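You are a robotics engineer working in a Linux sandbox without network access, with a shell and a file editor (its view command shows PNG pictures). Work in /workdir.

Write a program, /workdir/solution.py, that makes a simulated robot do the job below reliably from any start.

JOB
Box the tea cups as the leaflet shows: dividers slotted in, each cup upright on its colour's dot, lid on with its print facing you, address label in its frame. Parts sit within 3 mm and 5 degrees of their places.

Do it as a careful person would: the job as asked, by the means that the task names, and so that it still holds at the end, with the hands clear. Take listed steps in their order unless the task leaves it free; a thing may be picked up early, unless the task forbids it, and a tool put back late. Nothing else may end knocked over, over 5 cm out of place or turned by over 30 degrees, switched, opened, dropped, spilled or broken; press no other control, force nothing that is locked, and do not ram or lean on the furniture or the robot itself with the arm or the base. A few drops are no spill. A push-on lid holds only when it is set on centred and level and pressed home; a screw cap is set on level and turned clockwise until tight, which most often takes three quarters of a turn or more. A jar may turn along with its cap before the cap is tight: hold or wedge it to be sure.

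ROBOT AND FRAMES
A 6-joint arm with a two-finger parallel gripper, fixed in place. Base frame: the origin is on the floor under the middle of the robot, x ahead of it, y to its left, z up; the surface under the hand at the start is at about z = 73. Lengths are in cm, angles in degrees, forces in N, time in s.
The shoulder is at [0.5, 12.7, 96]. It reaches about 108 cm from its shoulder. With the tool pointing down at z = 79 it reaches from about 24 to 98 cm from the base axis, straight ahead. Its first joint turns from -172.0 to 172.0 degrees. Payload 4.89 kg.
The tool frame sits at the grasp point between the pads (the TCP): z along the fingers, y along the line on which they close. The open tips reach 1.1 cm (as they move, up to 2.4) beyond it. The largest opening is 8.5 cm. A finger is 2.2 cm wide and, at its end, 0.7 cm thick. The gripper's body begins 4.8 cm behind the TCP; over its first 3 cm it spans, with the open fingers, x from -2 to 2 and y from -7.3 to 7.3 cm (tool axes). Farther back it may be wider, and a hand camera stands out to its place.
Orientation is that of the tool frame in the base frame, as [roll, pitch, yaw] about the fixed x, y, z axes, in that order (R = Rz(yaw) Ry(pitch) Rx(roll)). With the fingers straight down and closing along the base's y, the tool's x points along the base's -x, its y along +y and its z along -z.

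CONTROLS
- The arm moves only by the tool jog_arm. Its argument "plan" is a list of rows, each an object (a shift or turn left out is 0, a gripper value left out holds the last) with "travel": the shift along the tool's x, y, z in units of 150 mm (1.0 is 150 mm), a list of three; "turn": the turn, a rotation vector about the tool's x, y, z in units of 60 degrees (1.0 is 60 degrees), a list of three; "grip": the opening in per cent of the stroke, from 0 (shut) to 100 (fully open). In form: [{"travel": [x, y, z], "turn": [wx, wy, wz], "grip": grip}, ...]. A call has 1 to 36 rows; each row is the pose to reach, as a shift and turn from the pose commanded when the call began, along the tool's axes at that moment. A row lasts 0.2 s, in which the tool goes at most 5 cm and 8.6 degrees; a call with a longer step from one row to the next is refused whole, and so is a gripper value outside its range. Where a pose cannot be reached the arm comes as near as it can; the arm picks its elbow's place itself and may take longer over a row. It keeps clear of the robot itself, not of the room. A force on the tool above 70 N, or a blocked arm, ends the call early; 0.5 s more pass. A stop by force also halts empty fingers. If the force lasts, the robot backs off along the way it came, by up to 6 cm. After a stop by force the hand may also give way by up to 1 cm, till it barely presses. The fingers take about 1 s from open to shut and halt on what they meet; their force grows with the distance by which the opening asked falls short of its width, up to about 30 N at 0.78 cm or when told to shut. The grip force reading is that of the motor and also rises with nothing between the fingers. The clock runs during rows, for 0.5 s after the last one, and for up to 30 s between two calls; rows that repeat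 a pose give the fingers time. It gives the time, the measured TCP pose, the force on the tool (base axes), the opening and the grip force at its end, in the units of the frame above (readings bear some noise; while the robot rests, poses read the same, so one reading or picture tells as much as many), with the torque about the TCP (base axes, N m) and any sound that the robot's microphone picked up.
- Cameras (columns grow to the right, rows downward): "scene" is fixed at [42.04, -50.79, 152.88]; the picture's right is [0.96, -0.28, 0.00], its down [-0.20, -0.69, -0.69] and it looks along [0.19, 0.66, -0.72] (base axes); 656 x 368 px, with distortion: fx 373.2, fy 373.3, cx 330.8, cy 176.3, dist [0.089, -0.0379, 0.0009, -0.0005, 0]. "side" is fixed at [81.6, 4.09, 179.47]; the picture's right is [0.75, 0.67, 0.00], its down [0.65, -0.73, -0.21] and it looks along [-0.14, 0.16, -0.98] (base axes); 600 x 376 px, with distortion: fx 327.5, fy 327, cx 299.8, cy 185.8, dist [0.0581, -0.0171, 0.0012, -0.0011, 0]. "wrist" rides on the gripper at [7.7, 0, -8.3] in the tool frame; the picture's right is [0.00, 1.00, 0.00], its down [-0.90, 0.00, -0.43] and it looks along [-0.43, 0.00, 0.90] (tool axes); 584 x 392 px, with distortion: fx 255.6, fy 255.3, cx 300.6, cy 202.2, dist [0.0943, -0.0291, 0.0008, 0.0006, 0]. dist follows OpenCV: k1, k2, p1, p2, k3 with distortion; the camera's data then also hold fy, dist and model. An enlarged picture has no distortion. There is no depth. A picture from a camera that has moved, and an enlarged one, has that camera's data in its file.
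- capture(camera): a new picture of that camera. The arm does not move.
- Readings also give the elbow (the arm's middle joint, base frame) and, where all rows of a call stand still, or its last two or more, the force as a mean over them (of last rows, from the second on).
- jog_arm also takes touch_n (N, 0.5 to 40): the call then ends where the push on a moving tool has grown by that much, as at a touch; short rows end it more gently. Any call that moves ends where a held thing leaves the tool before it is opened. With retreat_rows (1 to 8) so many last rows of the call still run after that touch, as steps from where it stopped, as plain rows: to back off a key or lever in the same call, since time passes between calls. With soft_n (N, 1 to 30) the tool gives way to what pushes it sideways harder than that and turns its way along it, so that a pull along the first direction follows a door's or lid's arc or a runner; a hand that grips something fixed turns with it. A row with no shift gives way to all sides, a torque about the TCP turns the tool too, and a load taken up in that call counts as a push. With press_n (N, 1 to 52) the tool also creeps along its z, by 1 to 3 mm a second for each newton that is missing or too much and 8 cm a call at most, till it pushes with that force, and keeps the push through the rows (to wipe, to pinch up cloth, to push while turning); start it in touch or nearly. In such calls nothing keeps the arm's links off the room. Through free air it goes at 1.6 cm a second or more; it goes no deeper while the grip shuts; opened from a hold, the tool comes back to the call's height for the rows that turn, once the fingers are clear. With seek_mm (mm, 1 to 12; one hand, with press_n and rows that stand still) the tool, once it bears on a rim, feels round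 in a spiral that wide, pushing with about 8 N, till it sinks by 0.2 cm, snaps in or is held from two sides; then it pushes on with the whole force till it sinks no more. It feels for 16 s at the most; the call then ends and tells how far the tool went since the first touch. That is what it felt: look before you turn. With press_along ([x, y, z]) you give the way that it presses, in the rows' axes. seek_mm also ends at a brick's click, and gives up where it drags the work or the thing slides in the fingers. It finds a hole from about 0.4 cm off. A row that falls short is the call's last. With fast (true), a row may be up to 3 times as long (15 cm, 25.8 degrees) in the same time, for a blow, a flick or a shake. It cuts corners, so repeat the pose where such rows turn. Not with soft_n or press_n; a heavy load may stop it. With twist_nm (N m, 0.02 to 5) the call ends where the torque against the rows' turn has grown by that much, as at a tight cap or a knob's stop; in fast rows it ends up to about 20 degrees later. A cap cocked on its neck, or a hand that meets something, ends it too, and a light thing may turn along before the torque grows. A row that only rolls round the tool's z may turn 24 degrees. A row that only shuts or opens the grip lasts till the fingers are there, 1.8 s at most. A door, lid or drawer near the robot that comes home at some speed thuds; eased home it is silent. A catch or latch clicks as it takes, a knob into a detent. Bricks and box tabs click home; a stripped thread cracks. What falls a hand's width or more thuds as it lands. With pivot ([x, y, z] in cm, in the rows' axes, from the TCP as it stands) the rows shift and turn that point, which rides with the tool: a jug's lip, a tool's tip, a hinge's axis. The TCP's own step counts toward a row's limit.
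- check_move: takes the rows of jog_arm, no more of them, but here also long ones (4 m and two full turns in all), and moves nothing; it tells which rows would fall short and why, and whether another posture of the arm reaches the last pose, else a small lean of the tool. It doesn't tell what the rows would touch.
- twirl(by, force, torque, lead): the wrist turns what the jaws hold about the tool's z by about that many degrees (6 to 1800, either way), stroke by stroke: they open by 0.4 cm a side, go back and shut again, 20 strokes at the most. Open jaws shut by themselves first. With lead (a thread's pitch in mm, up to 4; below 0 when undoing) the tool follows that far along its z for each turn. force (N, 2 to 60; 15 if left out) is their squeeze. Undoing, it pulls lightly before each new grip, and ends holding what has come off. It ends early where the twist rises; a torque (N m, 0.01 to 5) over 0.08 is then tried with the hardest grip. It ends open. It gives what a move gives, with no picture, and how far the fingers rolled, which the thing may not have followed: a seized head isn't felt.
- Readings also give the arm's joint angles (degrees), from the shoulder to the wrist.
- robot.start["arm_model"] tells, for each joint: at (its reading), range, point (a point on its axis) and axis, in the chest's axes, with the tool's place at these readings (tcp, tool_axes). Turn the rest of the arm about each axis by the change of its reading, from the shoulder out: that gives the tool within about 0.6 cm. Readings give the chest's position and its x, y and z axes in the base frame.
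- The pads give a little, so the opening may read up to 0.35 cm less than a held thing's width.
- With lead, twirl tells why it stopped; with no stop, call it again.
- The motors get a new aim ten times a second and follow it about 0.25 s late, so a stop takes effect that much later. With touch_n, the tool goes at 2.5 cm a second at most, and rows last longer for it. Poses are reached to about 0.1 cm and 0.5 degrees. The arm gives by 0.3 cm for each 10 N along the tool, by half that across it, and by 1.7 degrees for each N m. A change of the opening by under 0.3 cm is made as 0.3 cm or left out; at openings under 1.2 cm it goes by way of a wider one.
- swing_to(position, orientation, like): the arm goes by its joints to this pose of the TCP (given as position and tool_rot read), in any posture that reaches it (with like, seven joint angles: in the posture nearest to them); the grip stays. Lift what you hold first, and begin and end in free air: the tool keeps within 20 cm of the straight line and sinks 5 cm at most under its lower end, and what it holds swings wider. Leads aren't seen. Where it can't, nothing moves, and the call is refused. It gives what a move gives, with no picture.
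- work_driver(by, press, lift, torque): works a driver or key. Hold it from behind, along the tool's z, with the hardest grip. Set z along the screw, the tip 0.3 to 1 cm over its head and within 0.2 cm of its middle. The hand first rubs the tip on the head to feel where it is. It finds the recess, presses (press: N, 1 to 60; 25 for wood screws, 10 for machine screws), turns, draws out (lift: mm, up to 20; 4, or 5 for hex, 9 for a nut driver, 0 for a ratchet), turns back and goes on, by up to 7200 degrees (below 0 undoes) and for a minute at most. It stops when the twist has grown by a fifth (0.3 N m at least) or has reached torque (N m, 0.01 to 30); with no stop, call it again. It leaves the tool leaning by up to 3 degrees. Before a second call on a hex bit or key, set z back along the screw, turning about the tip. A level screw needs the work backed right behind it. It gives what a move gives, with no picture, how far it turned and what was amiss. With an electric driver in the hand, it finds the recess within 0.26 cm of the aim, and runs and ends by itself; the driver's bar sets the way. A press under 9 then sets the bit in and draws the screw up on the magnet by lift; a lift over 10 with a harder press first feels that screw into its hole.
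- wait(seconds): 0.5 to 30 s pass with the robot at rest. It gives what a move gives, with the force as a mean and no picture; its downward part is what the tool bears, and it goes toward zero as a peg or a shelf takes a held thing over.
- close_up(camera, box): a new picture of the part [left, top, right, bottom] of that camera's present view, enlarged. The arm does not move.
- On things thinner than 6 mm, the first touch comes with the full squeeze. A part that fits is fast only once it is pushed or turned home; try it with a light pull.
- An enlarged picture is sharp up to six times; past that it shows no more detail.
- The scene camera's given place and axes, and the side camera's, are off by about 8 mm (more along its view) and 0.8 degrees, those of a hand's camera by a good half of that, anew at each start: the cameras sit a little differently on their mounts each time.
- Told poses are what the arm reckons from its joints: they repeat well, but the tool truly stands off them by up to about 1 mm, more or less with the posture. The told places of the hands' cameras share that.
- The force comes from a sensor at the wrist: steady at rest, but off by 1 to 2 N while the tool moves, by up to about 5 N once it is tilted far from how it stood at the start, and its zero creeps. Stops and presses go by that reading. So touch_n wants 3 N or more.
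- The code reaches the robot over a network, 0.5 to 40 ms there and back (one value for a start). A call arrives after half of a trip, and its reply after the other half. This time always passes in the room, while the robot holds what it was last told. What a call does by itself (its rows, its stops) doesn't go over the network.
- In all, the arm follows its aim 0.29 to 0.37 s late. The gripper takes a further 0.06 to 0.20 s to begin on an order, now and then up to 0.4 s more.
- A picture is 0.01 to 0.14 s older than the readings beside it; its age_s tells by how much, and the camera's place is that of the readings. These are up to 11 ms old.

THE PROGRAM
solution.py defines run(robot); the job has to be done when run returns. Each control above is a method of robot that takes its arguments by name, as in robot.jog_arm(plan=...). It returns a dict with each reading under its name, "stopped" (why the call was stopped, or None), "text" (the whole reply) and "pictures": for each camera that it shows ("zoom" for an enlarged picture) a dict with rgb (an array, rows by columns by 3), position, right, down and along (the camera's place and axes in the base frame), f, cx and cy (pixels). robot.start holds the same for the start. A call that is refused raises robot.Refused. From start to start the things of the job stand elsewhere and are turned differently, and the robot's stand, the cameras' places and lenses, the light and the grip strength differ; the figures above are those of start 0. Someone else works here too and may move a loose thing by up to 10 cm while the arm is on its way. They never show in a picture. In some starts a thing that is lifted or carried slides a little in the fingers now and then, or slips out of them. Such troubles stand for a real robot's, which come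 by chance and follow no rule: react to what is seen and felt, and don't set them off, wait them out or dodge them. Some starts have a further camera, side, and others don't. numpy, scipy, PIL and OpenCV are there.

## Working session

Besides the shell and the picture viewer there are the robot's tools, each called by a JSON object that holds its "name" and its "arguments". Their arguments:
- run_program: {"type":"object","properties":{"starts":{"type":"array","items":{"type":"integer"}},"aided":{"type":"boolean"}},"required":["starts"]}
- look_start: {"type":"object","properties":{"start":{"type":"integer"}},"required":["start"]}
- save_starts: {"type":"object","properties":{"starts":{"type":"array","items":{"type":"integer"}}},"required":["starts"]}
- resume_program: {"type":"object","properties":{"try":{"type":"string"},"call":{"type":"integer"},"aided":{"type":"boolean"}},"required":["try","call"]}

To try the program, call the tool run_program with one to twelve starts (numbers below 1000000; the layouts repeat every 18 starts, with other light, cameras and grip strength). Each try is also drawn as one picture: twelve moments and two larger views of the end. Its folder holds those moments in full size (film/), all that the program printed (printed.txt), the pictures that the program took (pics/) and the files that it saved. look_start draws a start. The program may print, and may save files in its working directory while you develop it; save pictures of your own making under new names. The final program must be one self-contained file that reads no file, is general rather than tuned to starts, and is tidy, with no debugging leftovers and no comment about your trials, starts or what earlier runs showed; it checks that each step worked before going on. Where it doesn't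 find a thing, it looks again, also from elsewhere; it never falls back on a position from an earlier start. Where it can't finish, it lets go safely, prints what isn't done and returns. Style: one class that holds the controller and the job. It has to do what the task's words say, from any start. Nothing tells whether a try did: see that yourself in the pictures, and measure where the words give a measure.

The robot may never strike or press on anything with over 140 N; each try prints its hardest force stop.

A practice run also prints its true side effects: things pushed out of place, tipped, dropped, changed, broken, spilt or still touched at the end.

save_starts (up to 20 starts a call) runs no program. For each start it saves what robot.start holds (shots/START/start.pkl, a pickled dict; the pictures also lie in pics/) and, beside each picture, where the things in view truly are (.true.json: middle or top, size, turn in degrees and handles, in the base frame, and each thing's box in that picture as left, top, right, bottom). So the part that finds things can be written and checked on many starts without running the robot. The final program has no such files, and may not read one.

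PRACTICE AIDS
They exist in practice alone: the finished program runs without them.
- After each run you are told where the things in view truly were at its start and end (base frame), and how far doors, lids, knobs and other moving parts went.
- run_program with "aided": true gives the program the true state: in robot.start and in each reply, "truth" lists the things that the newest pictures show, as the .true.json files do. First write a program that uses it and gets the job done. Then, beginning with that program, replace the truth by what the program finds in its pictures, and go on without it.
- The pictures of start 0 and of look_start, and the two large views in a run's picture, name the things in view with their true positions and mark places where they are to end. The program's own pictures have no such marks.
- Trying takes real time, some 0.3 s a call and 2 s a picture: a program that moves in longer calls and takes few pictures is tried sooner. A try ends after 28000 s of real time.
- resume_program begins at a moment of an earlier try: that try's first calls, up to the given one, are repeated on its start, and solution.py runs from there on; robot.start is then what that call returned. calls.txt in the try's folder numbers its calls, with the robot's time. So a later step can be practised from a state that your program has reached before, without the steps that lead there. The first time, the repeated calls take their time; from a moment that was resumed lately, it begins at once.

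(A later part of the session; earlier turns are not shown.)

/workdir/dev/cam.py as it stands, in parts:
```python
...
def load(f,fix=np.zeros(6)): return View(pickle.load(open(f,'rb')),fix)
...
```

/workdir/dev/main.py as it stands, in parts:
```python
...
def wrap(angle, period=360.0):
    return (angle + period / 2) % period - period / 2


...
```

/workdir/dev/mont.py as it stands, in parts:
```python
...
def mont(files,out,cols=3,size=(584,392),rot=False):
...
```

```bash
cd /workdir && cat src/30_job.py
```

```text
    # ---------------------------------------------------------------- the table

    def on_table(self, point):
        """A place given along the box's axes from its middle, with its height over the table."""
        return self.in_box(point) - Z * FLOOR

    def beyond_box(self, points):
        local = (np.asarray(points) - self.box) @ self.box_axes
        return outside(local[..., 0], local[..., 1], BOX_HALF)

    def survey(self, wide=False):
        """Look over the table round the box and note where the parts are."""
        xs, ys = ((-22, -3, 16), np.linspace(-40, 40, 5)) if wide else ((-14, 10), np.linspace(-30, 30, 4))
        views = [self.look_at(self.on_table([x, y, 5]), 44 if wide else 38, 0, 8, 8)
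                 for row, x in enumerate(xs) for y in ys[::(-1) ** row]]
        half = np.array([40, 56] if wide else [31, 46])
        self.cups = [cup for cup in find_cups(views, self.on_table([-2, 0, CUP_HEIGHT]), half)
                     if self.beyond_box(cup.place) > 0]
        lid = find_lid(views, self.on_table([-2, 0, LID_HEIGHT]), half + 4)
        self.lid = lid if lid.score > 1.0 and self.beyond_box(lid.place) > 0 else None
        if self.leaflet is None:
            leaflet = find_leaflet(views, self.on_table([17, 0, 0.5]), (11, 50))
            self.leaflet = leaflet if leaflet.score > 0.4 else None
        return views

    def search(self, find, name):
        """What find picks out of a survey; the second survey is a wider one."""
        for wide in (False, True):
            found = find(self.survey(wide))
            if found:
                return found
        raise Trouble(f"{name} was not found")

    def clearance(self, points, but=None):
        """For each point, about how far it is from the nearest thing on the table."""
        height = points[..., 2] - self.table
        gaps = [height, np.maximum(self.beyond_box(points) - 0.8, height - FLOOR - CUP_HEIGHT)]
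        gaps += [np.maximum(flat(points - cup.place) - CUP_RADIUS, height - CUP_HEIGHT)
                 for cup in self.cups if cup is not but]
        if self.lid:
            local = (points - self.lid.place) @ turn(Z, self.lid.yaw)
            gaps.append(np.maximum(outside(local[..., 0], local[..., 1], LID_HALF), local[..., 2]))
            gaps.append(np.maximum(outside(local[..., 0], local[..., 1], (3.1, 0.7)), local[..., 2] - HANDLE_HEIGHT))
        if self.leaflet:
            local = (points - self.leaflet.place) @ turn(Z, self.leaflet.yaw)
            over = local @ turn(Y, -LEAFLET_LEAN) @ Z
            gaps.append(np.maximum(np.abs(local[..., 1]) - LEAFLET_WIDTH / 2, over) - 0.4)
        return np.min(gaps, axis=0)

    def hand_clearance(self, place, axes, opening, but=None):
        joints = self.posture(place, axes).joints
        return min(self.clearance(place + hand_points(opening) @ axes.T, but).min(),
                   self.clearance(joints, but).min() - 6.5)

    def attempt(self, step, tries=4):
        """Run a step; after a trouble, let go, stand clear and run it again."""
        for left in range(tries - 1, -1, -1):
            try:
                return step()
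            except Trouble:
                self.stand_clear()
                if not left:
                    raise

    def lower(self, place, axes=None, force=4, step=0.4):
        """Go to the place until the tool touches. Returns how far above it the tool ends."""
        self.move(place, axes, step=step, touch_n=force, free=False)
        return self.pose()[0][2] - place[2]

    def press(self, force, rows=4):
        self.follow([(self.aim, self.aim_axes)] * rows, press_n=force, free=False)
        self.aim = at_height(self.aim, self.pose()[0][2])

    def holds(self, width):
        return width - min(0.45, width / 2) < self.reading["opening"] < width + 0.3 and self.reading["finger_force"] > 5

    def grip(self, place, axes, width, name):
        """Come down to the pose and close the jaws on a thing of this width."""
        if self.lower(place, axes, force=5, step=0.5) > 0.3:
            raise Trouble(f"the fingers met something above {name}")
        self.set_jaws(0)
        if not self.holds(width):
            raise Trouble(f"the jaws missed {name}")

    def stand_clear(self):
        """Set down whatever is held, open the jaws and rise."""
        if self.reading["finger_force"] > 5 and self.reading["opening"] > 0.1:
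            self.lower(at_height(self.aim, self.table + 3))
        self.set_jaws(min(STROKE, self.reading["opening"] + 1.2) if self.reading["finger_force"] > 5 else None)
        self.move(self.within_reach(at_height(self.aim, max(self.aim[2], self.table + 18)), self.aim_axes), step=1.5)

    # ---------------------------------------------------------------- the dividers

    def standing_dividers(self, views, length):
        centre, half = self.on_table([-4, 0, RACK_TOP]), (26, 42)
        long = [d for d in find_dividers(views, centre, half, LONG) if d.score > 0.55 and self.beyond_box(d.place) > 0]
        if length == LONG:
            return long[:1]
        found = [d for d in find_dividers(views, centre, half, SHORT) if d.score > 0.45 and self.beyond_box(d.place) > 0
                 and all(flat(d.place - other.place) > LONG / 2 for other in long)]
        return [d for k, d in enumerate(found) if all(flat(d.place - other.place) > 2 for other in found[:k])]

    def next_divider(self, length):
        if not any(divider.length == length for divider in self.dividers):
            self.dividers = self.search(lambda views: self.standing_dividers(views, length), "a divider")
        divider = next(divider for divider in self.dividers if divider.length == length)
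        self.dividers.remove(divider)
        return divider

    def slot_divider(self, length, top, yaw):
        """Fetch a divider and slide it into the grooves; its top edge is to end at top, along the yaw."""
        divider = self.next_divider(length)
        grip = np.array([0.0 if length == LONG else 2.2, 0.0, tip_reach(DIVIDER_THICKNESS) - 1.7]) * (1, 1, -1)
        side = max((wrap(divider.yaw + 90), wrap(divider.yaw - 90)), key=lambda _: 0)
        side = wrap(divider.yaw, 180)
        sides = [s for s in (side, wrap(side + 180)) if abs(self.posture(divider.place, facing(s)).roll) < 160]
        side = max(sides, key=lambda s: self.posture(divider.place + facing(s) @ grip, facing(s)).spare - 0.01 * abs(s - yaw))
        view = self.look_at(divider.place, 14 + length / 3, side, 8, 2)
        divider.yaw = side
        divider = measure_divider(view, divider)
        if divider is None:
            raise Trouble("a divider is not where it was seen")
        axes = facing(divider.yaw)
        place = divider.place + axes @ grip
        self.travel(place + Z * 3, axes, 12, 1.8)
        self.grip(place, axes, DIVIDER_THICKNESS, "a divider")
        self.look()
        self.move(place + Z * 2.5, step=0.8)
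        axes = facing(yaw)
        place = top + axes @ grip
        self.travel(place + Z * (DIVIDER_HEIGHT + 1.2), axes, 16.5, step=3)
        self.look()
        for shift, twist in ((0, 0), (0.1, 0), (-0.1, 0), (0, 0.45), (0, -0.45)):
            left = self.lower(place - Z * 0.1 + axes[:, 1] * shift, turn(Z, twist) @ axes, step=0.3)
            if left < DIVIDER_HEIGHT - 1.5:
                break
            self.move(place + Z * (DIVIDER_HEIGHT + 1.2), axes, step=0.5)
        else:
            raise Trouble("a divider does not go into its grooves")
        self.set_jaws(1.6)
        self.move(self.aim + Z * 4, step=1.5)
        self.look()

    def slot_dividers(self):
        top = FLOOR + DIVIDER_HEIGHT
        self.attempt(lambda: self.slot_divider(LONG, self.on_table([0, 0, top]), self.box_yaw + 90))
        for y in np.arange(-1.5, 2) * PITCH:
            self.attempt(lambda: self.slot_divider(SHORT, self.on_table([0, y, top]), self.box_yaw))

    # ---------------------------------------------------------------- the cups

    def note_cups(self, view, near):
        """Bring the list of cups up to date with a picture; returns the cup nearest to a place, if one is near."""
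        found = [cup for cup in find_cups([view], at_height(near, self.table + CUP_HEIGHT), 14)
                 if self.beyond_box(cup.place) > 0]
        self.cups = found + [cup for cup in self.cups if flat(cup.place - near) > 1.5
                             and all(flat(cup.place - other.place) > 3 for other in found)]
        return min((cup for cup in found if flat(cup.place - near) < 3), default=None,
                   key=lambda cup: flat(cup.place - near))

    @staticmethod
    def cup_grip(rim, axes):
        """Where the TCP goes to take the cup with this rim."""
        depth = 0.8 + 1.2 * flat(axes[:, 2])
        return rim - Z * depth - axes[:, 2] * (tip_reach(2 * CUP_RADIUS) - 1.0)

    def plan_cup_grip(self, cup):
        """The most upright tool axes that reach the cup with room round the hand."""
        best = (-np.inf, None)
        for tilt in range(0, 56, 5):
            for yaw in range(-175, 180, 10):
                for pitch in {-tilt, tilt}:
                    axes = facing(yaw, pitch)
                    place = self.cup_grip(cup.place, axes)
                    if self.reaches(place, axes) and self.reaches(place + Z * 4, axes, 0.1):
                        room = self.hand_clearance(place, axes, CUP_OPENING, cup)
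                        merit = 10 * min(room, 0.6) + min(room, 1.5) - (tilt > 0) - tilt / 30 - abs(abs(yaw) - 45) / 200
                        best = max(best, (merit, axes), key=lambda pair: pair[0])
            if best[0] > 6.5 - tilt / 30:
                break
        if best[0] < -1:
            raise Trouble(f"there is no room to take a {cup.colour} cup")
        return best[1]

    def take_cup(self, cup):
        """Look at the cup twice on the way down, and grip it. Returns its rim's place in the tool frame."""
        colour = cup.colour
        for height in (11, 4.5):
            axes = self.plan_cup_grip(cup)
            over = self.cup_grip(cup.place, axes) + (Z * 4.5 - axes[:, 2] * (height - 4.5))
            self.travel(over, axes, 15 if flat(over - self.aim) > 8 else 0, STROKE if height > 5 else CUP_OPENING)
            cup = self.note_cups(self.look(), cup.place)
            if cup is None or cup.colour != colour:
                raise Trouble(f"a {colour} cup is not where it was seen")
        place = self.cup_grip(cup.place, axes)
        self.move(place + Z * 3.5)
        self.cups.remove(cup)
        self.grip(place, axes, 2 * CUP_RADIUS - 0.1, "a cup")
        self.look()
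        return (cup.place - self.aim) @ self.aim_axes

    def put_cup(self, held, rim, axes):
        """Carry the held cup over and stand it with its rim at this place."""
        place = rim - axes @ held
        height = place[2] - rim[2] + 2 * CUP_HEIGHT + 2.6
        self.travel(at_height(place, self.table + height), axes, height, step=3)
        self.look()
        if not self.holds(2 * CUP_RADIUS - 0.1):
            raise Trouble("a cup slipped out")
        left = self.lower(place - Z * 0.3, step=0.5)
        if left > 1.0:
            raise Trouble("a cup did not go down")
        self.set_jaws(2 * CUP_RADIUS + 0.7)
        self.move(self.aim + Z * 4.5, step=1.5)
        self.look()

    def free_spot(self, near):
        """A place for a cup's rim, on clear table by the box, where the upright hand reaches."""
        spots = self.on_table(level_grid([-12, 12, CUP_HEIGHT], (3, 20), 1.0).reshape(-1, 3))
        room = self.clearance(spots - Z * 1.5)
        return spots[np.argmax(np.minimum(room, 4.6) - 0.01 * flat(spots - near))]

    def pack_cup(self, cell):
        colour = self.dot_colours[cell]

        def cups_of_colour(_=None):
            return [cup for cup in self.cups if cup.colour == colour]

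        cups = cups_of_colour() or self.search(cups_of_colour, f"a {colour} cup")
        cup = min(cups, key=lambda cup: flat(cup.place - self.arm.shoulder))
        held = self.take_cup(cup)
        if flat(self.aim_axes[:, 2]) > 0.04:
            cup.place = self.free_spot(cup.place)
            self.put_cup(held, cup.place, self.aim_axes)
            self.cups.append(cup)
            held = self.take_cup(cup)
        rim = self.in_box(CELLS[cell] + Z * CUP_HEIGHT)
        yaw = min((-45, 45), key=lambda yaw: abs(wrap(yaw - heading(-self.aim_axes[:, 0]))))
        self.put_cup(held, rim, facing(self.box_yaw + yaw))

    def pack_cups(self):
        for cell in range(len(CELLS)):
            self.attempt(lambda: self.pack_cup(cell))

    # ---------------------------------------------------------------- the lid

    def measure_lid(self, place):
        """Look at the lid whose top is near this place."""
        view = self.look_at(place, 26, 0, 12, 8)
        lid = find_lid([view], place, 24)
        if lid.score < 1.0:
            return None
        return fit_level([view], frame_outline(), lid, (0.6, 0.3, 0.15), gold_line)

    def close_lid(self):
        lid = self.lid or self.search(lambda _: self.lid, "the lid")
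        self.lid = lid = self.measure_lid(lid.place)
        if lid is None:
            raise Trouble("the lid is not where it was seen")
        axes = facing(lid.yaw + 180)
        grip = Z * (HANDLE_HEIGHT + tip_reach(HANDLE_WIDTH) - 2.0)
        self.travel(lid.place + grip + Z * 4, axes, 18, 4.5)
        self.look()
        self.grip(lid.place + grip, axes, HANDLE_WIDTH, "the lid's handle")
        self.look()
        place = self.on_table([0, 0, LID_SEAT + LID_HEIGHT]) + grip
        self.travel(place + Z * 7.6, facing(self.box_yaw + 90), place[2] + 7.6 - self.table, step=2)
        self.look()
        if self.lower(place - Z * 0.3, step=0.4) > 0.7:
            raise Trouble("the lid did not go down")
        self.press(20)
        self.set_jaws(4.5)
        self.move(self.aim + Z * 5, step=1.5)
        self.lid = self.measure_lid(place - grip)

    # ---------------------------------------------------------------- the label

    def take_label(self):
        def label_in(views):
            label = find_label(views, self.on_table([-4, 0, LABEL_HEIGHT]), (26, 44))
            return label if label.score > 0.7 else None

        label = self.label or self.search(label_in, "the label")
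        view = self.look_at(label.place, 17, 0, 20, 4)
        label = find_label([view], label.place, 12)
        label = fit_level([view], rectangle(LABEL_HALF), label, (0.3, 0.12), paper_edge)
        along = turn(Z, label.yaw) @ X
        axes = pinching(label.yaw, 45)
        place = label.place - along * (LABEL_HALF[0] - 1.7) + Z * 0.95 - axes[:, 2] * tip_reach(0)
        self.travel(place - axes[:, 2] * 3, axes, 20, 4.4)
        self.move(place, step=0.7, rest=1)
        self.look()
        self.set_jaws(0)
        self.look()
        self.move(place + Z * 5, step=0.8)
        self.look()

    def stick_label(self):
        self.take_label()
        along = turn(Z, self.lid.yaw) @ X
        middle = self.lid.place + along * FRAME_AT
        axes = pinching(self.lid.yaw, 62)
        strip, overlap = 2 * LABEL_HALF[0] / 3, 0.55

        def holding(*angles):
            hinge = middle + along * LABEL_HALF[0] + sum(turn(Z, self.lid.yaw) @ turn(Y, a) @ X * -strip for a in angles)
            return hinge - axes[:, 2] * (tip_reach(0) + strip - overlap)

        self.travel(holding(62, 62) + Z * 0.8, axes, 24, step=3)
        for angles in ((45, 51), (30, 41), (15, 31), (0, 21), (0, 11), (0, 1)):
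            self.move(holding(*angles), step=0.3, rest=1)
            self.look()
        self.follow([(self.aim - axes[:, 1] * t, axes) for t in (0, 0.2, 0.45, 0.7, 0.7, 0.7)], 1.4)
        self.look()
        self.move(self.aim - axes[:, 2] * 1.4, step=0.15, rest=1)
        self.look()
        self.move(self.aim + Z * 3, step=0.5)
        self.look_at(middle, 15, 0, 20)
        for t in (strip, 0, -strip):
            place = middle + along * t + Z * tip_reach(0)
            self.travel(place + Z * 0.6, facing(self.box_yaw), 11.5, 0)
            self.lower(place - Z * 0.5, step=0.3)
            self.press(10)
        self.look_at(middle, 15, 0, 20)

    # ---------------------------------------------------------------- the job

    def work(self):
        self.find_box()
        views = self.survey()
        self.dividers = self.standing_dividers(views, LONG) + self.standing_dividers(views, SHORT)[:4]
        self.label = find_label(views, self.on_table([-4, 0, LABEL_HEIGHT]), (26, 44))
        self.slot_dividers()
        self.pack_cups()
        self.attempt(self.close_lid)
        self.stick_label()


def run(robot):
    CupBoxer(robot).work()
```

```bash
cd /workdir && cat dev/build.sh dev/log.py dev/full.py dev/hooks.py dev/util.py dev/mont.py
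```

```text
#!/bin/bash
cat /workdir/src/*.py > /workdir/dev/main.py
cat /workdir/dev/main.py "$@" > /workdir/solution.py
python3 -m py_compile /workdir/solution.py


# ---- debug harness
import pickle, sys, traceback
_n=[0]; _log=open('log.txt','w')
def _f(x):
    if isinstance(x,np.ndarray): return str(np.round(x,2).tolist()) if x.size<=4 else ('R%s'%np.round(Rotation.from_matrix(x).as_euler('xyz',degrees=True)).tolist() if x.shape==(3,3) else 'arr')
    if isinstance(x,(float,np.floating)): return '%.2f'%x
    if isinstance(x,SimpleNamespace): return 'view' if hasattr(x,'rgb') else '{'+' '.join(k+'='+_f(v) for k,v in vars(x).items())+'}'
    if isinstance(x,(list,tuple)): return '['+' '.join(map(_f,x))+']'
    if callable(x): return 'fn'
    return str(x)
def L(*a): print(*a,file=_log,flush=True)
class _Counting:
    def __init__(s,r,n0=0): s.r=r; s.start=r.start; s.Refused=r.Refused; s.n=n0
    def __getattr__(s,k):
        f=getattr(s.r,k)
        def g(**kw):
            out=f(**kw); s.n+=1
            if k=='jog_arm':
                L('    #%d'%s.n,'t',out['t'],len(kw['plan']),{a:b for a,b in kw.items() if a!='plan'} or '',out['position'],out['tool_rot'],'F',out.get('mean force',out['ft_force']),'M',out['moment'],'o',out['opening'],out['finger_force'],(out['stopped'] or '')[:110],*[l for l in out['text'].split('\n') if any(w in l for w in ('sound','heard','short','thud','click'))])
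            return out
        return g
def _wrap(name,save=False):
    f=getattr(CupBoxer,name)
    def g(s,*a,**k):
        L('>',name,*map(_f,a),'#%d'%s.robot.n)
        if save: pickle.dump({k:v for k,v in vars(s).items() if k!='robot'},open('state%d.pkl'%s.robot.n,'wb'))
        try: out=f(s,*a,**k)
        except Trouble as e:
            L('!!',name,e)
            if not getattr(e,'told',0): print('!!',name,'#%d'%s.robot.n,str(e)[:150]); e.told=1
            raise
        if out is not None and name not in('survey',): L('<',name,_f(out))
        if name=='survey': L('<',_f(s.cups),_f(s.lid),_f(s.leaflet))
        if name=='find_box': L('<',_f(s.box),_f(s.box_yaw),s.mount.round(2),s.balance.round(2),s.dot_colours)
        return out
    setattr(CupBoxer,name,g)
def _wrapf(name):
    f=globals()[name]
    def g(*a,**k):
        out=f(*a,**k); L('  =',name,_f(out)); return out
    globals()[name]=g
_look=CupBoxer.look
def look(s,*a,**k):
    v=_look(s,*a,**k); who=sys._getframe(1); 
    while who.f_code.co_name in ('look_at','<listcomp>','g'): who=who.f_back
    who=who.f_code.co_name; L('  look',who,'#%d'%s.robot.n)
    if who not in ('calibrate','find_box'):
        w=SimpleNamespace(**vars(v)); w.rgb=np.clip(v.rgb,0,255).astype(np.uint8); w.tool=s.pose(); n='v%03d_%s'%(s.robot.n,who)
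        pickle.dump(w,open(n+'.pkl','wb'))
    return v
CupBoxer.look=look
exec(open('/workdir/dev/hooks.py').read())
_run=run
def run(robot): _run(_Counting(robot))
for _k in ('slot_divider','pack_cup','close_lid','stick_label'): _wrap(_k,True)
for _k in ('find_box','survey','take_cup','put_cup','plan_cup_grip','free_spot','lower','measure_lid','take_label','stand_clear','note_cups'): _wrap(_k)
for _k in ('measure_divider','fit_level','find_label'): _wrapf(_k)

import pickle, os
def say(j,tag=''):
    r=j.reading
    print(tag,'t',r['t'],r['position'],r['tool_rot'],'F',r.get('mean force',r['ft_force']),'M',r['moment'],'o',r['opening'],r['finger_force'],r['stopped'],r.get('sound',''))
def keep(j,name='state.pkl'):
    pickle.dump(dict((k,v) for k,v in vars(j).items() if k not in('robot',)),open(name,'wb'))
def restore(robot,path):
    j=CupBoxer(robot); st=pickle.load(open(path,'rb')); st.pop('reading',None); a,b=st.pop('aim'),st.pop('aim_axes'); j.__dict__.update(st)
    if np.linalg.norm(a-j.aim)<0.2: j.aim,j.aim_axes=a,b
    return j
def snap(j,name,cam='wrist'):
    p=j.robot.capture(camera=cam)['pictures'][cam]; cv2.imwrite(name+'.png',p['rgb'][...,::-1]); v=make_view(p,j.mount if cam=='wrist' else np.zeros(6)); pickle.dump(v,open(name+'.pkl','wb')); return v
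def zoom(j,name,view,P,half,cam='wrist'):
    u,v=project(view,P); h=half/((P-view.place)@view.axes[:,2])*view.focal[0]; H,W=view.rgb.shape[:2]
    box=[int(max(0,u-h)),int(max(0,v-h*H/W)),int(min(W,u+h)),int(min(H,v+h*H/W))]
    p=j.robot.close_up(camera=cam,box=box)['pictures']['zoom']; cv2.imwrite(name+'.png',p['rgb'][...,::-1]); v=make_view(p,j.mount if cam=='wrist' else np.zeros(6)); pickle.dump(v,open(name+'.pkl','wb')); return v
def szoom(j,name,P,half,cam='scene'):
    return zoom(j,name,make_view(j.robot.start['pictures'][cam]) if 'pictures' in j.robot.start and cam in j.robot.start['pictures'] else make_view(j.robot.capture(camera=cam)['pictures'][cam]),np.array(P,float),half,cam)
def slant(az,elev,flip=False):
    az,e=np.radians([az,elev]); z=np.array([np.cos(az)*np.cos(e),np.sin(az)*np.cos(e),-np.sin(e)])
    y=np.array([np.cos(az)*np.sin(e),np.sin(az)*np.sin(e),np.cos(e)])*(-1 if flip else 1)
    return np.array([np.cross(y,z),y,z]).T
class Eye:
    def __init__(s,j):
        s.j=j; s.sv=make_view(j.robot.capture(camera='scene')['pictures']['scene']); s.w=j.look()
    def wview(s):
        p,R=s.j.pose(); v=SimpleNamespace(**vars(s.w)); c,t=np.cos(np.radians(25.4)),np.sin(np.radians(25.4))
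        v.place=p+R@CAMERA_AT; v.axes=R@np.array([[0,1,0],[-c,0,-t],[-t,0,c]]).T; return v
    def __call__(s,n,P,hw=6,hs=7,scene=True):
        P=np.array(P,float); say(s.j,n); zoom(s.j,n+'w',s.wview(),P,hw)
        if scene: zoom(s.j,n+'s',s.sv,P,hs,'scene')
import sys,cv2,numpy as np
def mont(files,out,cols=3,size=(584,392),rot=False):
    ims=[]
    for f in files:
        im=cv2.imread(f) if isinstance(f,str) else f
        if im is None: im=np.zeros((size[1],size[0],3),np.uint8)
        if rot: im=im[::-1,::-1]
        s=min(size[0]/im.shape[1],size[1]/im.shape[0]); im=cv2.resize(im,None,fx=s,fy=s,interpolation=cv2.INTER_AREA if s<1 else cv2.INTER_CUBIC)
        c=np.zeros((size[1],size[0],3),np.uint8); c[:im.shape[0],:im.shape[1]]=im[:size[1],:size[0]]
        if isinstance(f,str): cv2.putText(c,'/'.join(f.split('/')[-2:])[:-4],(3,14),0,0.5,(0,255,255),1)
        ims.append(c)
    while len(ims)%cols: ims.append(np.zeros_like(ims[0]))
    cv2.imwrite(out,np.vstack([np.hstack(ims[i:i+cols]) for i in range(0,len(ims),cols)]))
if __name__=='__main__':
    a=sys.argv[1:]; rot='-r' in a; a=[x for x in a if x!='-r']
    cols=3; size=(584,392)
    if a[0].startswith('-c'): cols=int(a[0][2:]); a=a[1:]
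    if a[0].startswith('-s'): w=int(a[0][2:]); size=(w,int(w*392/584)); a=a[1:]
    mont(a[1:],a[0],cols,size,rot)
```

```bash
cd /workdir && python3 - <<'E'
import re
p='src/30_job.py'; s=open(p).read()
s=s.replace("        self.dividers.remove(divider)\n","        self.dividers = [other for other in self.dividers if other is not divider]\n")
s=s.replace("        self.cups.remove(cup)\n","        self.cups = [other for other in self.cups if other is not cup]\n")
s=s.replace("        side = max((wrap(divider.yaw + 90), wrap(divider.yaw - 90)), key=lambda _: 0)\n","")
open(p,'w').write(s)
E
dev/build.sh dev/log.py dev/full.py; cat dev/full.py; cat dev/hooks.py; ls runs/016_start0 | head -80
```

```text
_run=run
def run(robot): _run(_Counting(robot))
for _k in ('slot_divider','pack_cup','close_lid','stick_label'): _wrap(_k,True)
for _k in ('find_box','survey','take_cup','put_cup','plan_cup_grip','free_spot','lower','measure_lid','take_label','stand_clear','note_cups'): _wrap(_k)
for _k in ('measure_divider','fit_level','find_label'): _wrapf(_k)
calls.txt
film
film.png
log.txt
pics
printed.txt
solution.py
state100.pkl
state114.pkl
state120.pkl
state134.pkl
state148.pkl
state162.pkl
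state176.pkl
state32.pkl
state45.pkl
state59.pkl
state74.pkl
state87.pkl
v018_survey.pkl
v020_survey.pkl
v022_survey.pkl
v024_survey.pkl
v026_survey.pkl
v028_survey.pkl
v030_survey.pkl
v032_survey.pkl
v034_slot_divider.pkl
v038_slot_divider.pkl
v041_slot_divider.pkl
v045_slot_divider.pkl
v048_slot_divider.pkl
v052_slot_divider.pkl
v055_slot_divider.pkl
v059_slot_divider.pkl
v061_slot_divider.pkl
v065_slot_divider.pkl
v068_slot_divider.pkl
v074_slot_divider.pkl
v076_slot_divider.pkl
v080_slot_divider.pkl
v083_slot_divider.pkl
v087_slot_divider.pkl
v089_slot_divider.pkl
v093_slot_divider.pkl
v096_slot_divider.pkl
v100_slot_divider.pkl
v102_take_cup.pkl
v104_take_cup.pkl
v108_take_cup.pkl
v110_put_cup.pkl
v114_put_cup.pkl
v116_take_cup.pkl
v118_take_cup.pkl
v122_take_cup.pkl
v124_take_cup.pkl
v128_take_cup.pkl
v130_put_cup.pkl
v134_put_cup.pkl
v136_take_cup.pkl
v138_take_cup.pkl
v142_take_cup.pkl
v144_put_cup.pkl
v148_put_cup.pkl
v150_take_cup.pkl
v152_take_cup.pkl
v156_take_cup.pkl
v158_put_cup.pkl
v162_put_cup.pkl
v164_take_cup.pkl
v166_take_cup.pkl
v170_take_cup.pkl
v172_put_cup.pkl
v176_put_cup.pkl
v178_take_cup.pkl
v180_take_cup.pkl
v184_take_cup.pkl
v186_put_cup.pkl
v190_put_cup.pkl
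v192_take_cup.pkl
```

{"name": "run_program", "arguments": {"starts": [0,5,8,12]}}

```text
start 0: the program crashed; ended at 149 s after 96 calls; force stops 0; side effects: none; picture: runs/017_start0/film.png
truly, at the start (base frame, cm): long divider middle [55.0, 18.0, 75.5], turned -90.0 degrees; short divider middle [67.5, -12.0, 75.5], turned -90.0 degrees; short divider middle [72.0, -12.0, 75.5], turned -90.0 degrees; short divider middle [76.5, -12.0, 75.5], turned -90.0 degrees; short divider middle [81.0, -12.0, 75.5], turned -90.0 degrees; blue tea cup middle [61.6, 8.8, 76.1], turned 17.0 degrees; green tea cup middle [62.6, 32.5, 76.1], turned -168.0 degrees; yellow tea cup middle [60.2, 24.6, 76.1], turned 45.0 degrees; red tea cup middle [54.4, 36.4, 76.1], turned -79.0 degrees; white tea cup middle [67.7, 50.1, 76.1], turned 64.0 degrees; yellow tea cup middle [71.0, 30.6, 76.1], turned 104.0 degrees; red tea cup middle [48.1, 27.6, 76.1], turned -131.0 degrees; white tea cup middle [88.9, 45.8, 76.1], turned -142.0 degrees; blue tea cup middle [59.2, 45.9, 76.1], turned 154.0 degrees; green tea cup middle [80.8, 34.0, 76.1], turned -167.0 degrees; gift box lid middle [55.2, -13.0, 77.8], turned -84.0 degrees
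truly, at the end (base frame, cm): long divider middle [55.0, 18.0, 75.5], turned -90.0 degrees; short divider middle [67.5, -12.0, 75.5], turned -90.0 degrees; short divider middle [72.0, -12.0, 75.5], turned -90.0 degrees; short divider middle [76.5, -12.0, 75.5], turned -90.0 degrees; short divider middle [81.0, -12.0, 75.5], turned -90.0 degrees; blue tea cup middle [61.6, 8.8, 76.1], turned 17.0 degrees; green tea cup middle [62.6, 32.5, 76.1], turned -168.0 degrees; yellow tea cup middle [60.2, 24.6, 76.1], turned 45.0 degrees; red tea cup middle [54.4, 36.4, 76.1], turned -79.0 degrees; white tea cup middle [67.7, 50.1, 76.1], turned 64.0 degrees; yellow tea cup middle [71.0, 30.6, 76.1], turned 104.0 degrees; red tea cup middle [48.1, 27.6, 76.1], turned -131.0 degrees; white tea cup middle [88.9, 45.8, 76.1], turned -142.0 degrees; blue tea cup middle [59.2, 45.9, 76.1], turned 154.0 degrees; green tea cup middle [80.8, 34.0, 76.1], turned -167.0 degrees; gift box lid middle [55.2, -13.0, 77.8], turned -84.0 degrees
!! slot_divider #34 a divider is not where it was seen
!! slot_divider #54 a divider is not where it was seen
!! slot_divider #74 a divider is not where it was seen
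!! slot_divider #94 a divider is not where it was seen
Traceback (most recent call last):
  File "solution.py", line 1162, in run
    def run(robot): _run(_Counting(robot))
                    ~~~~^^^^^^^^^^^^^^^^^^
  File "solution.py", line 1106, in run
    CupBoxer(robot).work()
    ~~~~~~~~~~~~~~~~~~~~^^
  File "solution.py", line 1099, in work
    self.slot_dividers()
    ~~~~~~~~~~~~~~~~~~^^
  File "solution.py", line 912, in slot_dividers
    self.attempt(lambda: self.slot_divider(LONG, self.on_table([0, 0, top]), self.box_yaw + 90))
    ~~~~~~~~~~~~^^^^^^^^^^^^^^^^^^^^^^^^^^^^^^^^^^^^^^^^^^^^^^^^^^^^^^^^^^^^^^^^^^^^^^^^^^^^^^^^
  File "solution.py", line 826, in attempt
    return step()
  File "solution.py", line 912, in <lambda>
    self.attempt(lambda: self.slot_divider(LONG, self.on_table([0, 0, top]), self.box_yaw + 90))
                         ~~~~~~~~~~~~~~~~~^^^^^^^^^^^^^^^^^^^^^^^^^^^^^^^^^^^^^^^^^^^^^^^^^^^^^
  File "solution.py", line 1135, in g
    try: out=f(s,*a,**k)
             ~^^^^^^^^^^
  File "solution.py", line 888, in slot_divider
    raise Trouble("a divider is not where it was seen")
<run_path>.Trouble: a divider is not where it was seen

start 5: the program crashed; ended at 568 s after 382 calls; force stops 3, the hardest at 70 N; side effects: none; picture: runs/017_start5/film.png
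truly, at the start (base frame, cm): long divider middle [50.0, 33.0, 75.5], turned -90.0 degrees; short divider middle [62.5, 3.0, 75.5], turned -90.0 degrees; short divider middle [67.0, 3.0, 75.5], turned -90.0 degrees; short divider middle [71.5, 3.0, 75.5], turned -90.0 degrees; short divider middle [76.0, 3.0, 75.5], turned -90.0 degrees; blue tea cup middle [44.8, 23.6, 76.1], turned 101.0 degrees; green tea cup middle [44.7, 45.2, 76.1], turned -65.0 degrees; yellow tea cup middle [41.8, 32.2, 76.1], turned 103.0 degrees; red tea cup middle [62.5, 55.1, 76.1], turned -151.0 degrees; white tea cup middle [71.0, 46.6, 76.1], turned 59.0 degrees; yellow tea cup middle [55.9, 24.5, 76.1], turned -129.0 degrees; red tea cup middle [59.5, 64.0, 76.1], turned -18.0 degrees; white tea cup middle [56.5, 39.0, 76.1], turned -47.0 degrees; blue tea cup middle [90.7, 52.6, 76.1], turned -51.0 degrees; green tea cup middle [54.7, 49.3, 76.1], turned -17.0 degrees; gift box lid middle [48.9, 0.7, 77.8], turned -91.0 degrees
truly, at the end (base frame, cm): long divider middle [50.0, 32.9, 75.5], turned -90.0 degrees; short divider middle [67.5, 34.4, 76.2], turned 179.0 degrees; short divider middle [67.4, 19.7, 76.2], turned 180.0 degrees; short divider middle [67.4, 29.5, 76.2], turned 180.0 degrees; short divider middle [67.5, 24.6, 76.2], turned 179.0 degrees; blue tea cup middle [69.8, 22.1, 77.3], turned 101.0 degrees; green tea cup middle [69.8, 17.2, 77.3], turned -66.0 degrees; yellow tea cup middle [70.0, 36.8, 77.3], turned 102.0 degrees; red tea cup middle [69.9, 31.9, 77.3], turned -151.0 degrees; white tea cup middle [64.9, 17.3, 77.3], turned 78.0 degrees; yellow tea cup middle [65.0, 27.2, 77.3], turned -159.0 degrees; red tea cup middle [65.0, 22.2, 77.3],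 turned -18.0 degrees; white tea cup middle [70.0, 27.0, 77.3], turned -67.0 degrees; blue tea cup middle [65.1, 36.9, 77.3], turned -52.0 degrees; green tea cup middle [65.1, 32.0, 77.3], turned -18.0 degrees; gift box lid middle [67.4, 27.0, 79.0], turned -90.0 degrees
!! take_cup #131 a white cup is not where it was seen
!! take_cup #234 a move ended early (stopped in row 3: the force on the tool passed its limit at 70 N (the readings are from after the stop); the commanded pose is now
!! take_cup #239 a move ended early (stopped in row 4: the force on the tool passed its limit at 70 N (the readings are from after the stop); the commanded pose is now
!! close_lid #279 the lid did not go down
!! close_lid #284 the lid is not where it was seen
!! close_lid #332 the lid was not found
!! close_lid #380 the lid was not found
Traceback (most recent call last):
  File "solution.py", line 1162, in run
    def run(robot): _run(_Counting(robot))
                    ~~~~^^^^^^^^^^^^^^^^^^
  File "solution.py", line 1106, in run
    CupBoxer(robot).work()
    ~~~~~~~~~~~~~~~~~~~~^^
  File "solution.py", line 1101, in work
    self.attempt(self.close_lid)
    ~~~~~~~~~~~~^^^^^^^^^^^^^^^^
  File "solution.py", line 826, in attempt
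    return step()
  File "solution.py", line 1135, in g
    try: out=f(s,*a,**k)
             ~^^^^^^^^^^
  File "solution.py", line 1022, in close_lid
    lid = self.lid or self.search(lambda _: self.lid, "the lid")
                      ~~~~~~~~~~~^^^^^^^^^^^^^^^^^^^^^^^^^^^^^^^
  File "solution.py", line 799, in search
    raise Trouble(f"{name} was not found")
<run_path>.Trouble: the lid was not found

start 8: the program crashed; ended at 605 s after 419 calls; force stops 0; side effects: none; picture: runs/017_start8/film.png
truly, at the start (base frame, cm): long divider middle [70.0, 13.0, 75.5], turned -90.0 degrees; short divider middle [82.5, -17.0, 75.5], turned -90.0 degrees; short divider middle [87.0, -17.0, 75.5], turned -90.0 degrees; short divider middle [91.5, -17.0, 75.5], turned -90.0 degrees; short divider middle [96.0, -17.0, 75.5], turned -90.0 degrees; blue tea cup middle [85.4, 33.8, 76.1], turned 24.0 degrees; green tea cup middle [65.7, 5.8, 76.1], turned -103.0 degrees; yellow tea cup middle [65.6, 14.8, 76.1], turned 118.0 degrees; red tea cup middle [79.1, 25.9, 76.1], turned 165.0 degrees; white tea cup middle [86.4, 25.3, 76.1], turned -60.0 degrees; yellow tea cup middle [93.6, 41.5, 76.1], turned -62.0 degrees; red tea cup middle [62.7, 26.4, 76.1], turned 30.0 degrees; white tea cup middle [69.6, 43.2, 76.1], turned 160.0 degrees; blue tea cup middle [77.2, 11.3, 76.1], turned 107.0 degrees; green tea cup middle [77.8, 36.5, 76.1], turned 42.0 degrees; gift box lid middle [69.5, -15.5, 77.8], turned 98.0 degrees
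truly, at the end (base frame, cm): long divider middle [87.5, 6.9, 76.2], turned -90.0 degrees; short divider middle [87.5, 9.4, 76.2], turned 0.0 degrees; short divider middle [87.5, 4.5, 76.2], turned 0.0 degrees; short divider middle [87.4, -0.4, 76.2], turned 0.0 degrees; short divider middle [87.5, 14.3, 76.2], turned 0.0 degrees; blue tea cup middle [88.2, 38.0, 75.0], turned -28.0 degrees; green tea cup middle [89.9, -2.8, 77.3], turned -103.0 degrees; yellow tea cup middle [89.8, 16.8, 77.3], turned 118.0 degrees; red tea cup middle [85.0, 2.2, 77.3], turned 166.0 degrees; white tea cup middle [85.0, -2.8, 77.3], turned -41.0 degrees; yellow tea cup middle [85.1, 7.0, 77.3], turned -62.0 degrees; red tea cup middle [89.8, 12.0, 77.3], turned 29.0 degrees; white tea cup middle [89.9, 7.0, 77.3], turned 160.0 degrees; blue tea cup middle [89.9, 2.1, 77.3], turned 67.0 degrees; green tea cup middle [85.0, 11.9, 77.3], turned 42.0 degrees; gift box lid middle [69.5, -15.5, 77.8], turned 98.0 degrees
!! slot_divider #93 a move ended early (stopped in row 2: the held thing left the tool; the commanded pose is now the measured one)
!! put_cup #273 a move ended early (stopped in row 5: the held thing left the tool; the commanded pose is now the measured one)
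!! pack_cup #321 a blue cup was not found
!! pack_cup #369 a blue cup was not found
!! pack_cup #417 a blue cup was not found
Traceback (most recent call last):
  File "solution.py", line 1162, in run
    def run(robot): _run(_Counting(robot))
                    ~~~~^^^^^^^^^^^^^^^^^^
  File "solution.py", line 1106, in run
    CupBoxer(robot).work()
    ~~~~~~~~~~~~~~~~~~~~^^
  File "solution.py", line 1100, in work
    self.pack_cups()
    ~~~~~~~~~~~~~~^^
  File "solution.py", line 1009, in pack_cups
    self.attempt(lambda: self.pack_cup(cell))
    ~~~~~~~~~~~~^^^^^^^^^^^^^^^^^^^^^^^^^^^^^
  File "solution.py", line 826, in attempt
    return step()
  File "solution.py", line 1009, in <lambda>
    self.attempt(lambda: self.pack_cup(cell))
                         ~~~~~~~~~~~~~^^^^^^
  File "solution.py", line 1135, in g
    try: out=f(s,*a,**k)
             ~^^^^^^^^^^
  File "solution.py", line 995, in pack_cup
    cups = cups_of_colour() or self.search(cups_of_colour, f"a {colour} cup")
                               ~~~~~~~~~~~^^^^^^^^^^^^^^^^^^^^^^^^^^^^^^^^^^^
  File "solution.py", line 799, in search
    raise Trouble(f"{name} was not found")
<run_path>.Trouble: a blue cup was not found

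start 12: the program crashed; ended at 651 s after 439 calls; force stops 0; side effects: none; picture: runs/017_start12/film.png
truly, at the start (base frame, cm): long divider middle [70.0, 28.0, 75.5], turned -90.0 degrees; short divider middle [82.5, -2.0, 75.5], turned -90.0 degrees; short divider middle [87.0, -2.0, 75.5], turned -90.0 degrees; short divider middle [91.5, -2.0, 75.5], turned -90.0 degrees; short divider middle [96.0, -2.0, 75.5], turned -90.0 degrees; blue tea cup middle [76.9, 20.2, 76.1], turned -165.0 degrees; green tea cup middle [76.2, 51.7, 76.1], turned 70.0 degrees; yellow tea cup middle [63.0, 55.9, 76.1], turned 158.0 degrees; red tea cup middle [62.8, 43.3, 76.1], turned -25.0 degrees; white tea cup middle [65.5, 33.1, 76.1], turned 45.0 degrees; yellow tea cup middle [89.7, 42.5, 76.1], turned 167.0 degrees; red tea cup middle [70.5, 58.5, 76.1], turned 92.0 degrees; white tea cup middle [78.1, 59.5, 76.1], turned 177.0 degrees; blue tea cup middle [90.5, 57.2, 76.1], turned 50.0 degrees; green tea cup middle [69.8, 52.3, 76.1], turned 7.0 degrees; gift box lid middle [72.1, 0.2, 77.8], turned -94.0 degrees
truly, at the end (base frame, cm): long divider middle [87.5, 22.0, 76.2], turned -90.0 degrees; short divider middle [87.5, 24.5, 76.2], turned 1.0 degrees; short divider middle [87.5, 14.6, 76.2], turned 1.0 degrees; short divider middle [87.4, 19.6, 76.2], turned 0.0 degrees; short divider middle [87.5, 29.4, 76.2], turned 1.0 degrees; blue tea cup middle [90.0, 17.2, 77.3], turned 155.0 degrees; green tea cup middle [85.0, 27.0, 77.3], turned 70.0 degrees; yellow tea cup middle [85.0, 22.0, 77.3], turned 151.0 degrees; red tea cup middle [89.8, 26.9, 77.3], turned -24.0 degrees; white tea cup middle [89.9, 22.0, 77.3], turned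 46.0 degrees; yellow tea cup middle [89.9, 31.8, 77.3], turned 169.0 degrees; red tea cup middle [85.2, 17.1, 77.3], turned 93.0 degrees; white tea cup middle [85.1, 12.3, 77.3], turned 177.0 degrees; blue tea cup middle [84.9, 31.8, 77.3], turned 51.0 degrees; green tea cup middle [90.0, 12.0, 77.3], turned 8.0 degrees; gift box lid middle [87.4, 22.1, 79.0], turned -90.0 degrees
!! slot_divider #34 a divider is not where it was seen
!! put_cup #198 a move ended early (stopped in row 8: the held thing left the tool; the commanded pose is now the measured one)
!! close_lid #336 the lid did not go down
!! close_lid #341 the lid is not where it was seen
!! close_lid #389 the lid was not found
!! close_lid #437 the lid was not found
Traceback (most recent call last):
  File "solution.py", line 1162, in run
    def run(robot): _run(_Counting(robot))
                    ~~~~^^^^^^^^^^^^^^^^^^
  File "solution.py", line 1106, in run
    CupBoxer(robot).work()
    ~~~~~~~~~~~~~~~~~~~~^^
  File "solution.py", line 1101, in work
    self.attempt(self.close_lid)
    ~~~~~~~~~~~~^^^^^^^^^^^^^^^^
  File "solution.py", line 826, in attempt
    return step()
  File "solution.py", line 1135, in g
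    try: out=f(s,*a,**k)
             ~^^^^^^^^^^
  File "solution.py", line 1022, in close_lid
    lid = self.lid or self.search(lambda _: self.lid, "the lid")
                      ~~~~~~~~~~~^^^^^^^^^^^^^^^^^^^^^^^^^^^^^^^
  File "solution.py", line 799, in search
    raise Trouble(f"{name} was not found")
<run_path>.Trouble: the lid was not found
```

```bash
cd /workdir; grep -v '^    #' runs/017_start0/log.txt | grep -v 'look survey\|look calib' | cut -c1-400 | head -40; grep -v '^    #' runs/016_start0/log.txt | grep -v 'look survey\|look calib' | cut -c1-400 | head -14
```

```text
> find_box #0
  look find_box #2
< [72.52, 12.12, 74.24] -0.01 [-0.07  0.4   0.78 -0.35 -0.37  0.19] [0.99 1.01 1.  ] ['green', 'blue', 'white', 'red', 'yellow', 'white', 'red', 'yellow', 'green', 'blue']
> survey #16
< [{place=[48.06, 27.78, 79.14] colour=red share=0.88 score=0.92 n=3} {place=[67.74, 50.27, 79.14] colour=white share=0.84 score=0.90 n=4} {place=[60.2, 24.76, 79.14] colour=yellow share=0.94 score=0.90 n=3} {place=[70.99, 30.72, 79.14] colour=yellow share=0.87 score=0.89 n=5} {place=[61.65, 9.0, 79.14] colour=blue share=0.83 score=0.88 n=4} {place=[88.98, 45.97, 79.14] colour=white share=0.94 sco
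  = find_label {place=[76.17, -22.98, 76.59] yaw=0.00 score=1.17}
> slot_divider 25.00 [72.52, 12.12, 78.24] 89.99 #32
  look slot_divider #34
  = measure_divider None
!! slot_divider a divider is not where it was seen
> stand_clear #34
> slot_divider 25.00 [72.52, 12.12, 78.24] 89.99 #36
> survey False #36
< [{place=[48.07, 27.79, 79.14] colour=red share=0.92 score=0.93 n=3} {place=[60.22, 24.79, 79.14] colour=yellow share=0.97 score=0.91 n=3} {place=[67.74, 50.28, 79.14] colour=white share=0.78 score=0.89 n=4} {place=[70.99, 30.73, 79.14] colour=yellow share=0.90 score=0.89 n=5} {place=[88.96, 45.99, 79.14] colour=white share=0.99 score=0.88 n=3} {place=[61.68, 8.99, 79.14] colour=blue share=0.86 s
  look slot_divider #54
  = measure_divider None
!! slot_divider a divider is not where it was seen
> stand_clear #54
> slot_divider 25.00 [72.52, 12.12, 78.24] 89.99 #56
> survey False #56
< [{place=[48.08, 27.79, 79.14] colour=red share=0.90 score=0.93 n=3} {place=[60.22, 24.79, 79.14] colour=yellow share=0.94 score=0.91 n=3} {place=[67.75, 50.29, 79.14] colour=white share=0.76 score=0.89 n=4} {place=[71.0, 30.74, 79.14] colour=yellow share=0.90 score=0.89 n=5} {place=[61.69, 9.03, 79.14] colour=blue share=0.81 score=0.88 n=4} {place=[88.99, 46.0, 79.14] colour=white share=0.97 sco
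  look slot_divider #74
  = measure_divider None
!! slot_divider a divider is not where it was seen
> stand_clear #74
> slot_divider 25.00 [72.52, 12.12, 78.24] 89.99 #76
> survey False #76
< [{place=[48.09, 27.79, 79.14] colour=red share=0.90 score=0.92 n=3} {place=[60.23, 24.79, 79.14] colour=yellow share=0.94 score=0.90 n=3} {place=[67.76, 50.29, 79.14] colour=white share=0.79 score=0.90 n=4} {place=[71.01, 30.75, 79.14] colour=yellow share=0.89 score=0.89 n=5} {place=[61.69, 9.01, 79.14] colour=blue share=0.85 score=0.88 n=4} {place=[88.98, 46.0, 79.14] colour=white share=0.97 sc
  look slot_divider #94
  = measure_divider None
!! slot_divider a divider is not where it was seen
> stand_clear #94
> find_box #0
  look find_box #2
< [72.52, 12.12, 74.24] -0.00 [-0.08  0.37  0.78 -0.41 -0.35  0.18] [0.99 1.01 1.  ] ['green', 'blue', 'white', 'red', 'yellow', 'white', 'red', 'yellow', 'green', 'blue']
> survey #16
< [{place=[48.06, 27.78, 79.14] colour=red share=0.92 score=0.92 n=3} {place=[60.21, 24.8, 79.14] colour=yellow share=0.94 score=0.91 n=3} {place=[71.0, 30.74, 79.14] colour=yellow share=0.89 score=0.89 n=5} {place=[67.74, 50.28, 79.14] colour=white share=0.81 score=0.89 n=4} {place=[61.66, 9.0, 79.14] colour=blue share=0.82 score=0.88 n=4} {place=[88.99, 45.98, 79.14] colour=white share=0.92 scor
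  = find_label {place=[76.17, -22.98, 76.59] yaw=0.00 score=1.15}
> slot_divider 25.00 [72.52, 12.12, 78.24] 90.00 #32
  look slot_divider #34
  = measure_divider {place=[55.01, 18.12, 77.42] yaw=90.00 length=25.00 score=1.31 extra=0.19 strength=[1.22, 0.83]}
> lower [55.01, 18.12, 78.13] R[180.0, 0.0, -90.0] #35
< lower -0.04
  look slot_divider #38
  look slot_divider #41
> lower [72.52, 12.12, 78.85] R[180.0, 0.0, -90.0] #41
```

```bash
cd /workdir && cat > dev/pk.py <<'E'
import sys,pickle,cv2,numpy as np
sys.path.insert(0,'/workdir/dev')
from mont import mont
a=sys.argv[1:]; cols=3; size=(584,392)
if a[0].startswith('-c'): cols=int(a[0][2:]); a=a[1:]
if a[0].startswith('-s'): w=int(a[0][2:]); size=(w,int(w*392/584)); a=a[1:]
ims=[]
for f in a[1:]:
    v=pickle.load(open(f,'rb')); im=np.ascontiguousarray(np.clip(v.rgb,0,255).astype(np.uint8)[...,::-1])
    cv2.putText(im,f.split('/')[-1][:-4],(3,14),0,0.5,(0,255,255),1); ims.append(im)
mont(ims,a[0],cols,size)
E
python3 dev/pk.py -c2 v/m.png runs/017_start0/v034_slot_divider.pkl runs/016_start0/v034_slot_divider.pkl runs/017_start12/v034_slot_divider.pkl runs/017_start5/v034_slot_divider.pkl
```

```text
(no output)
```

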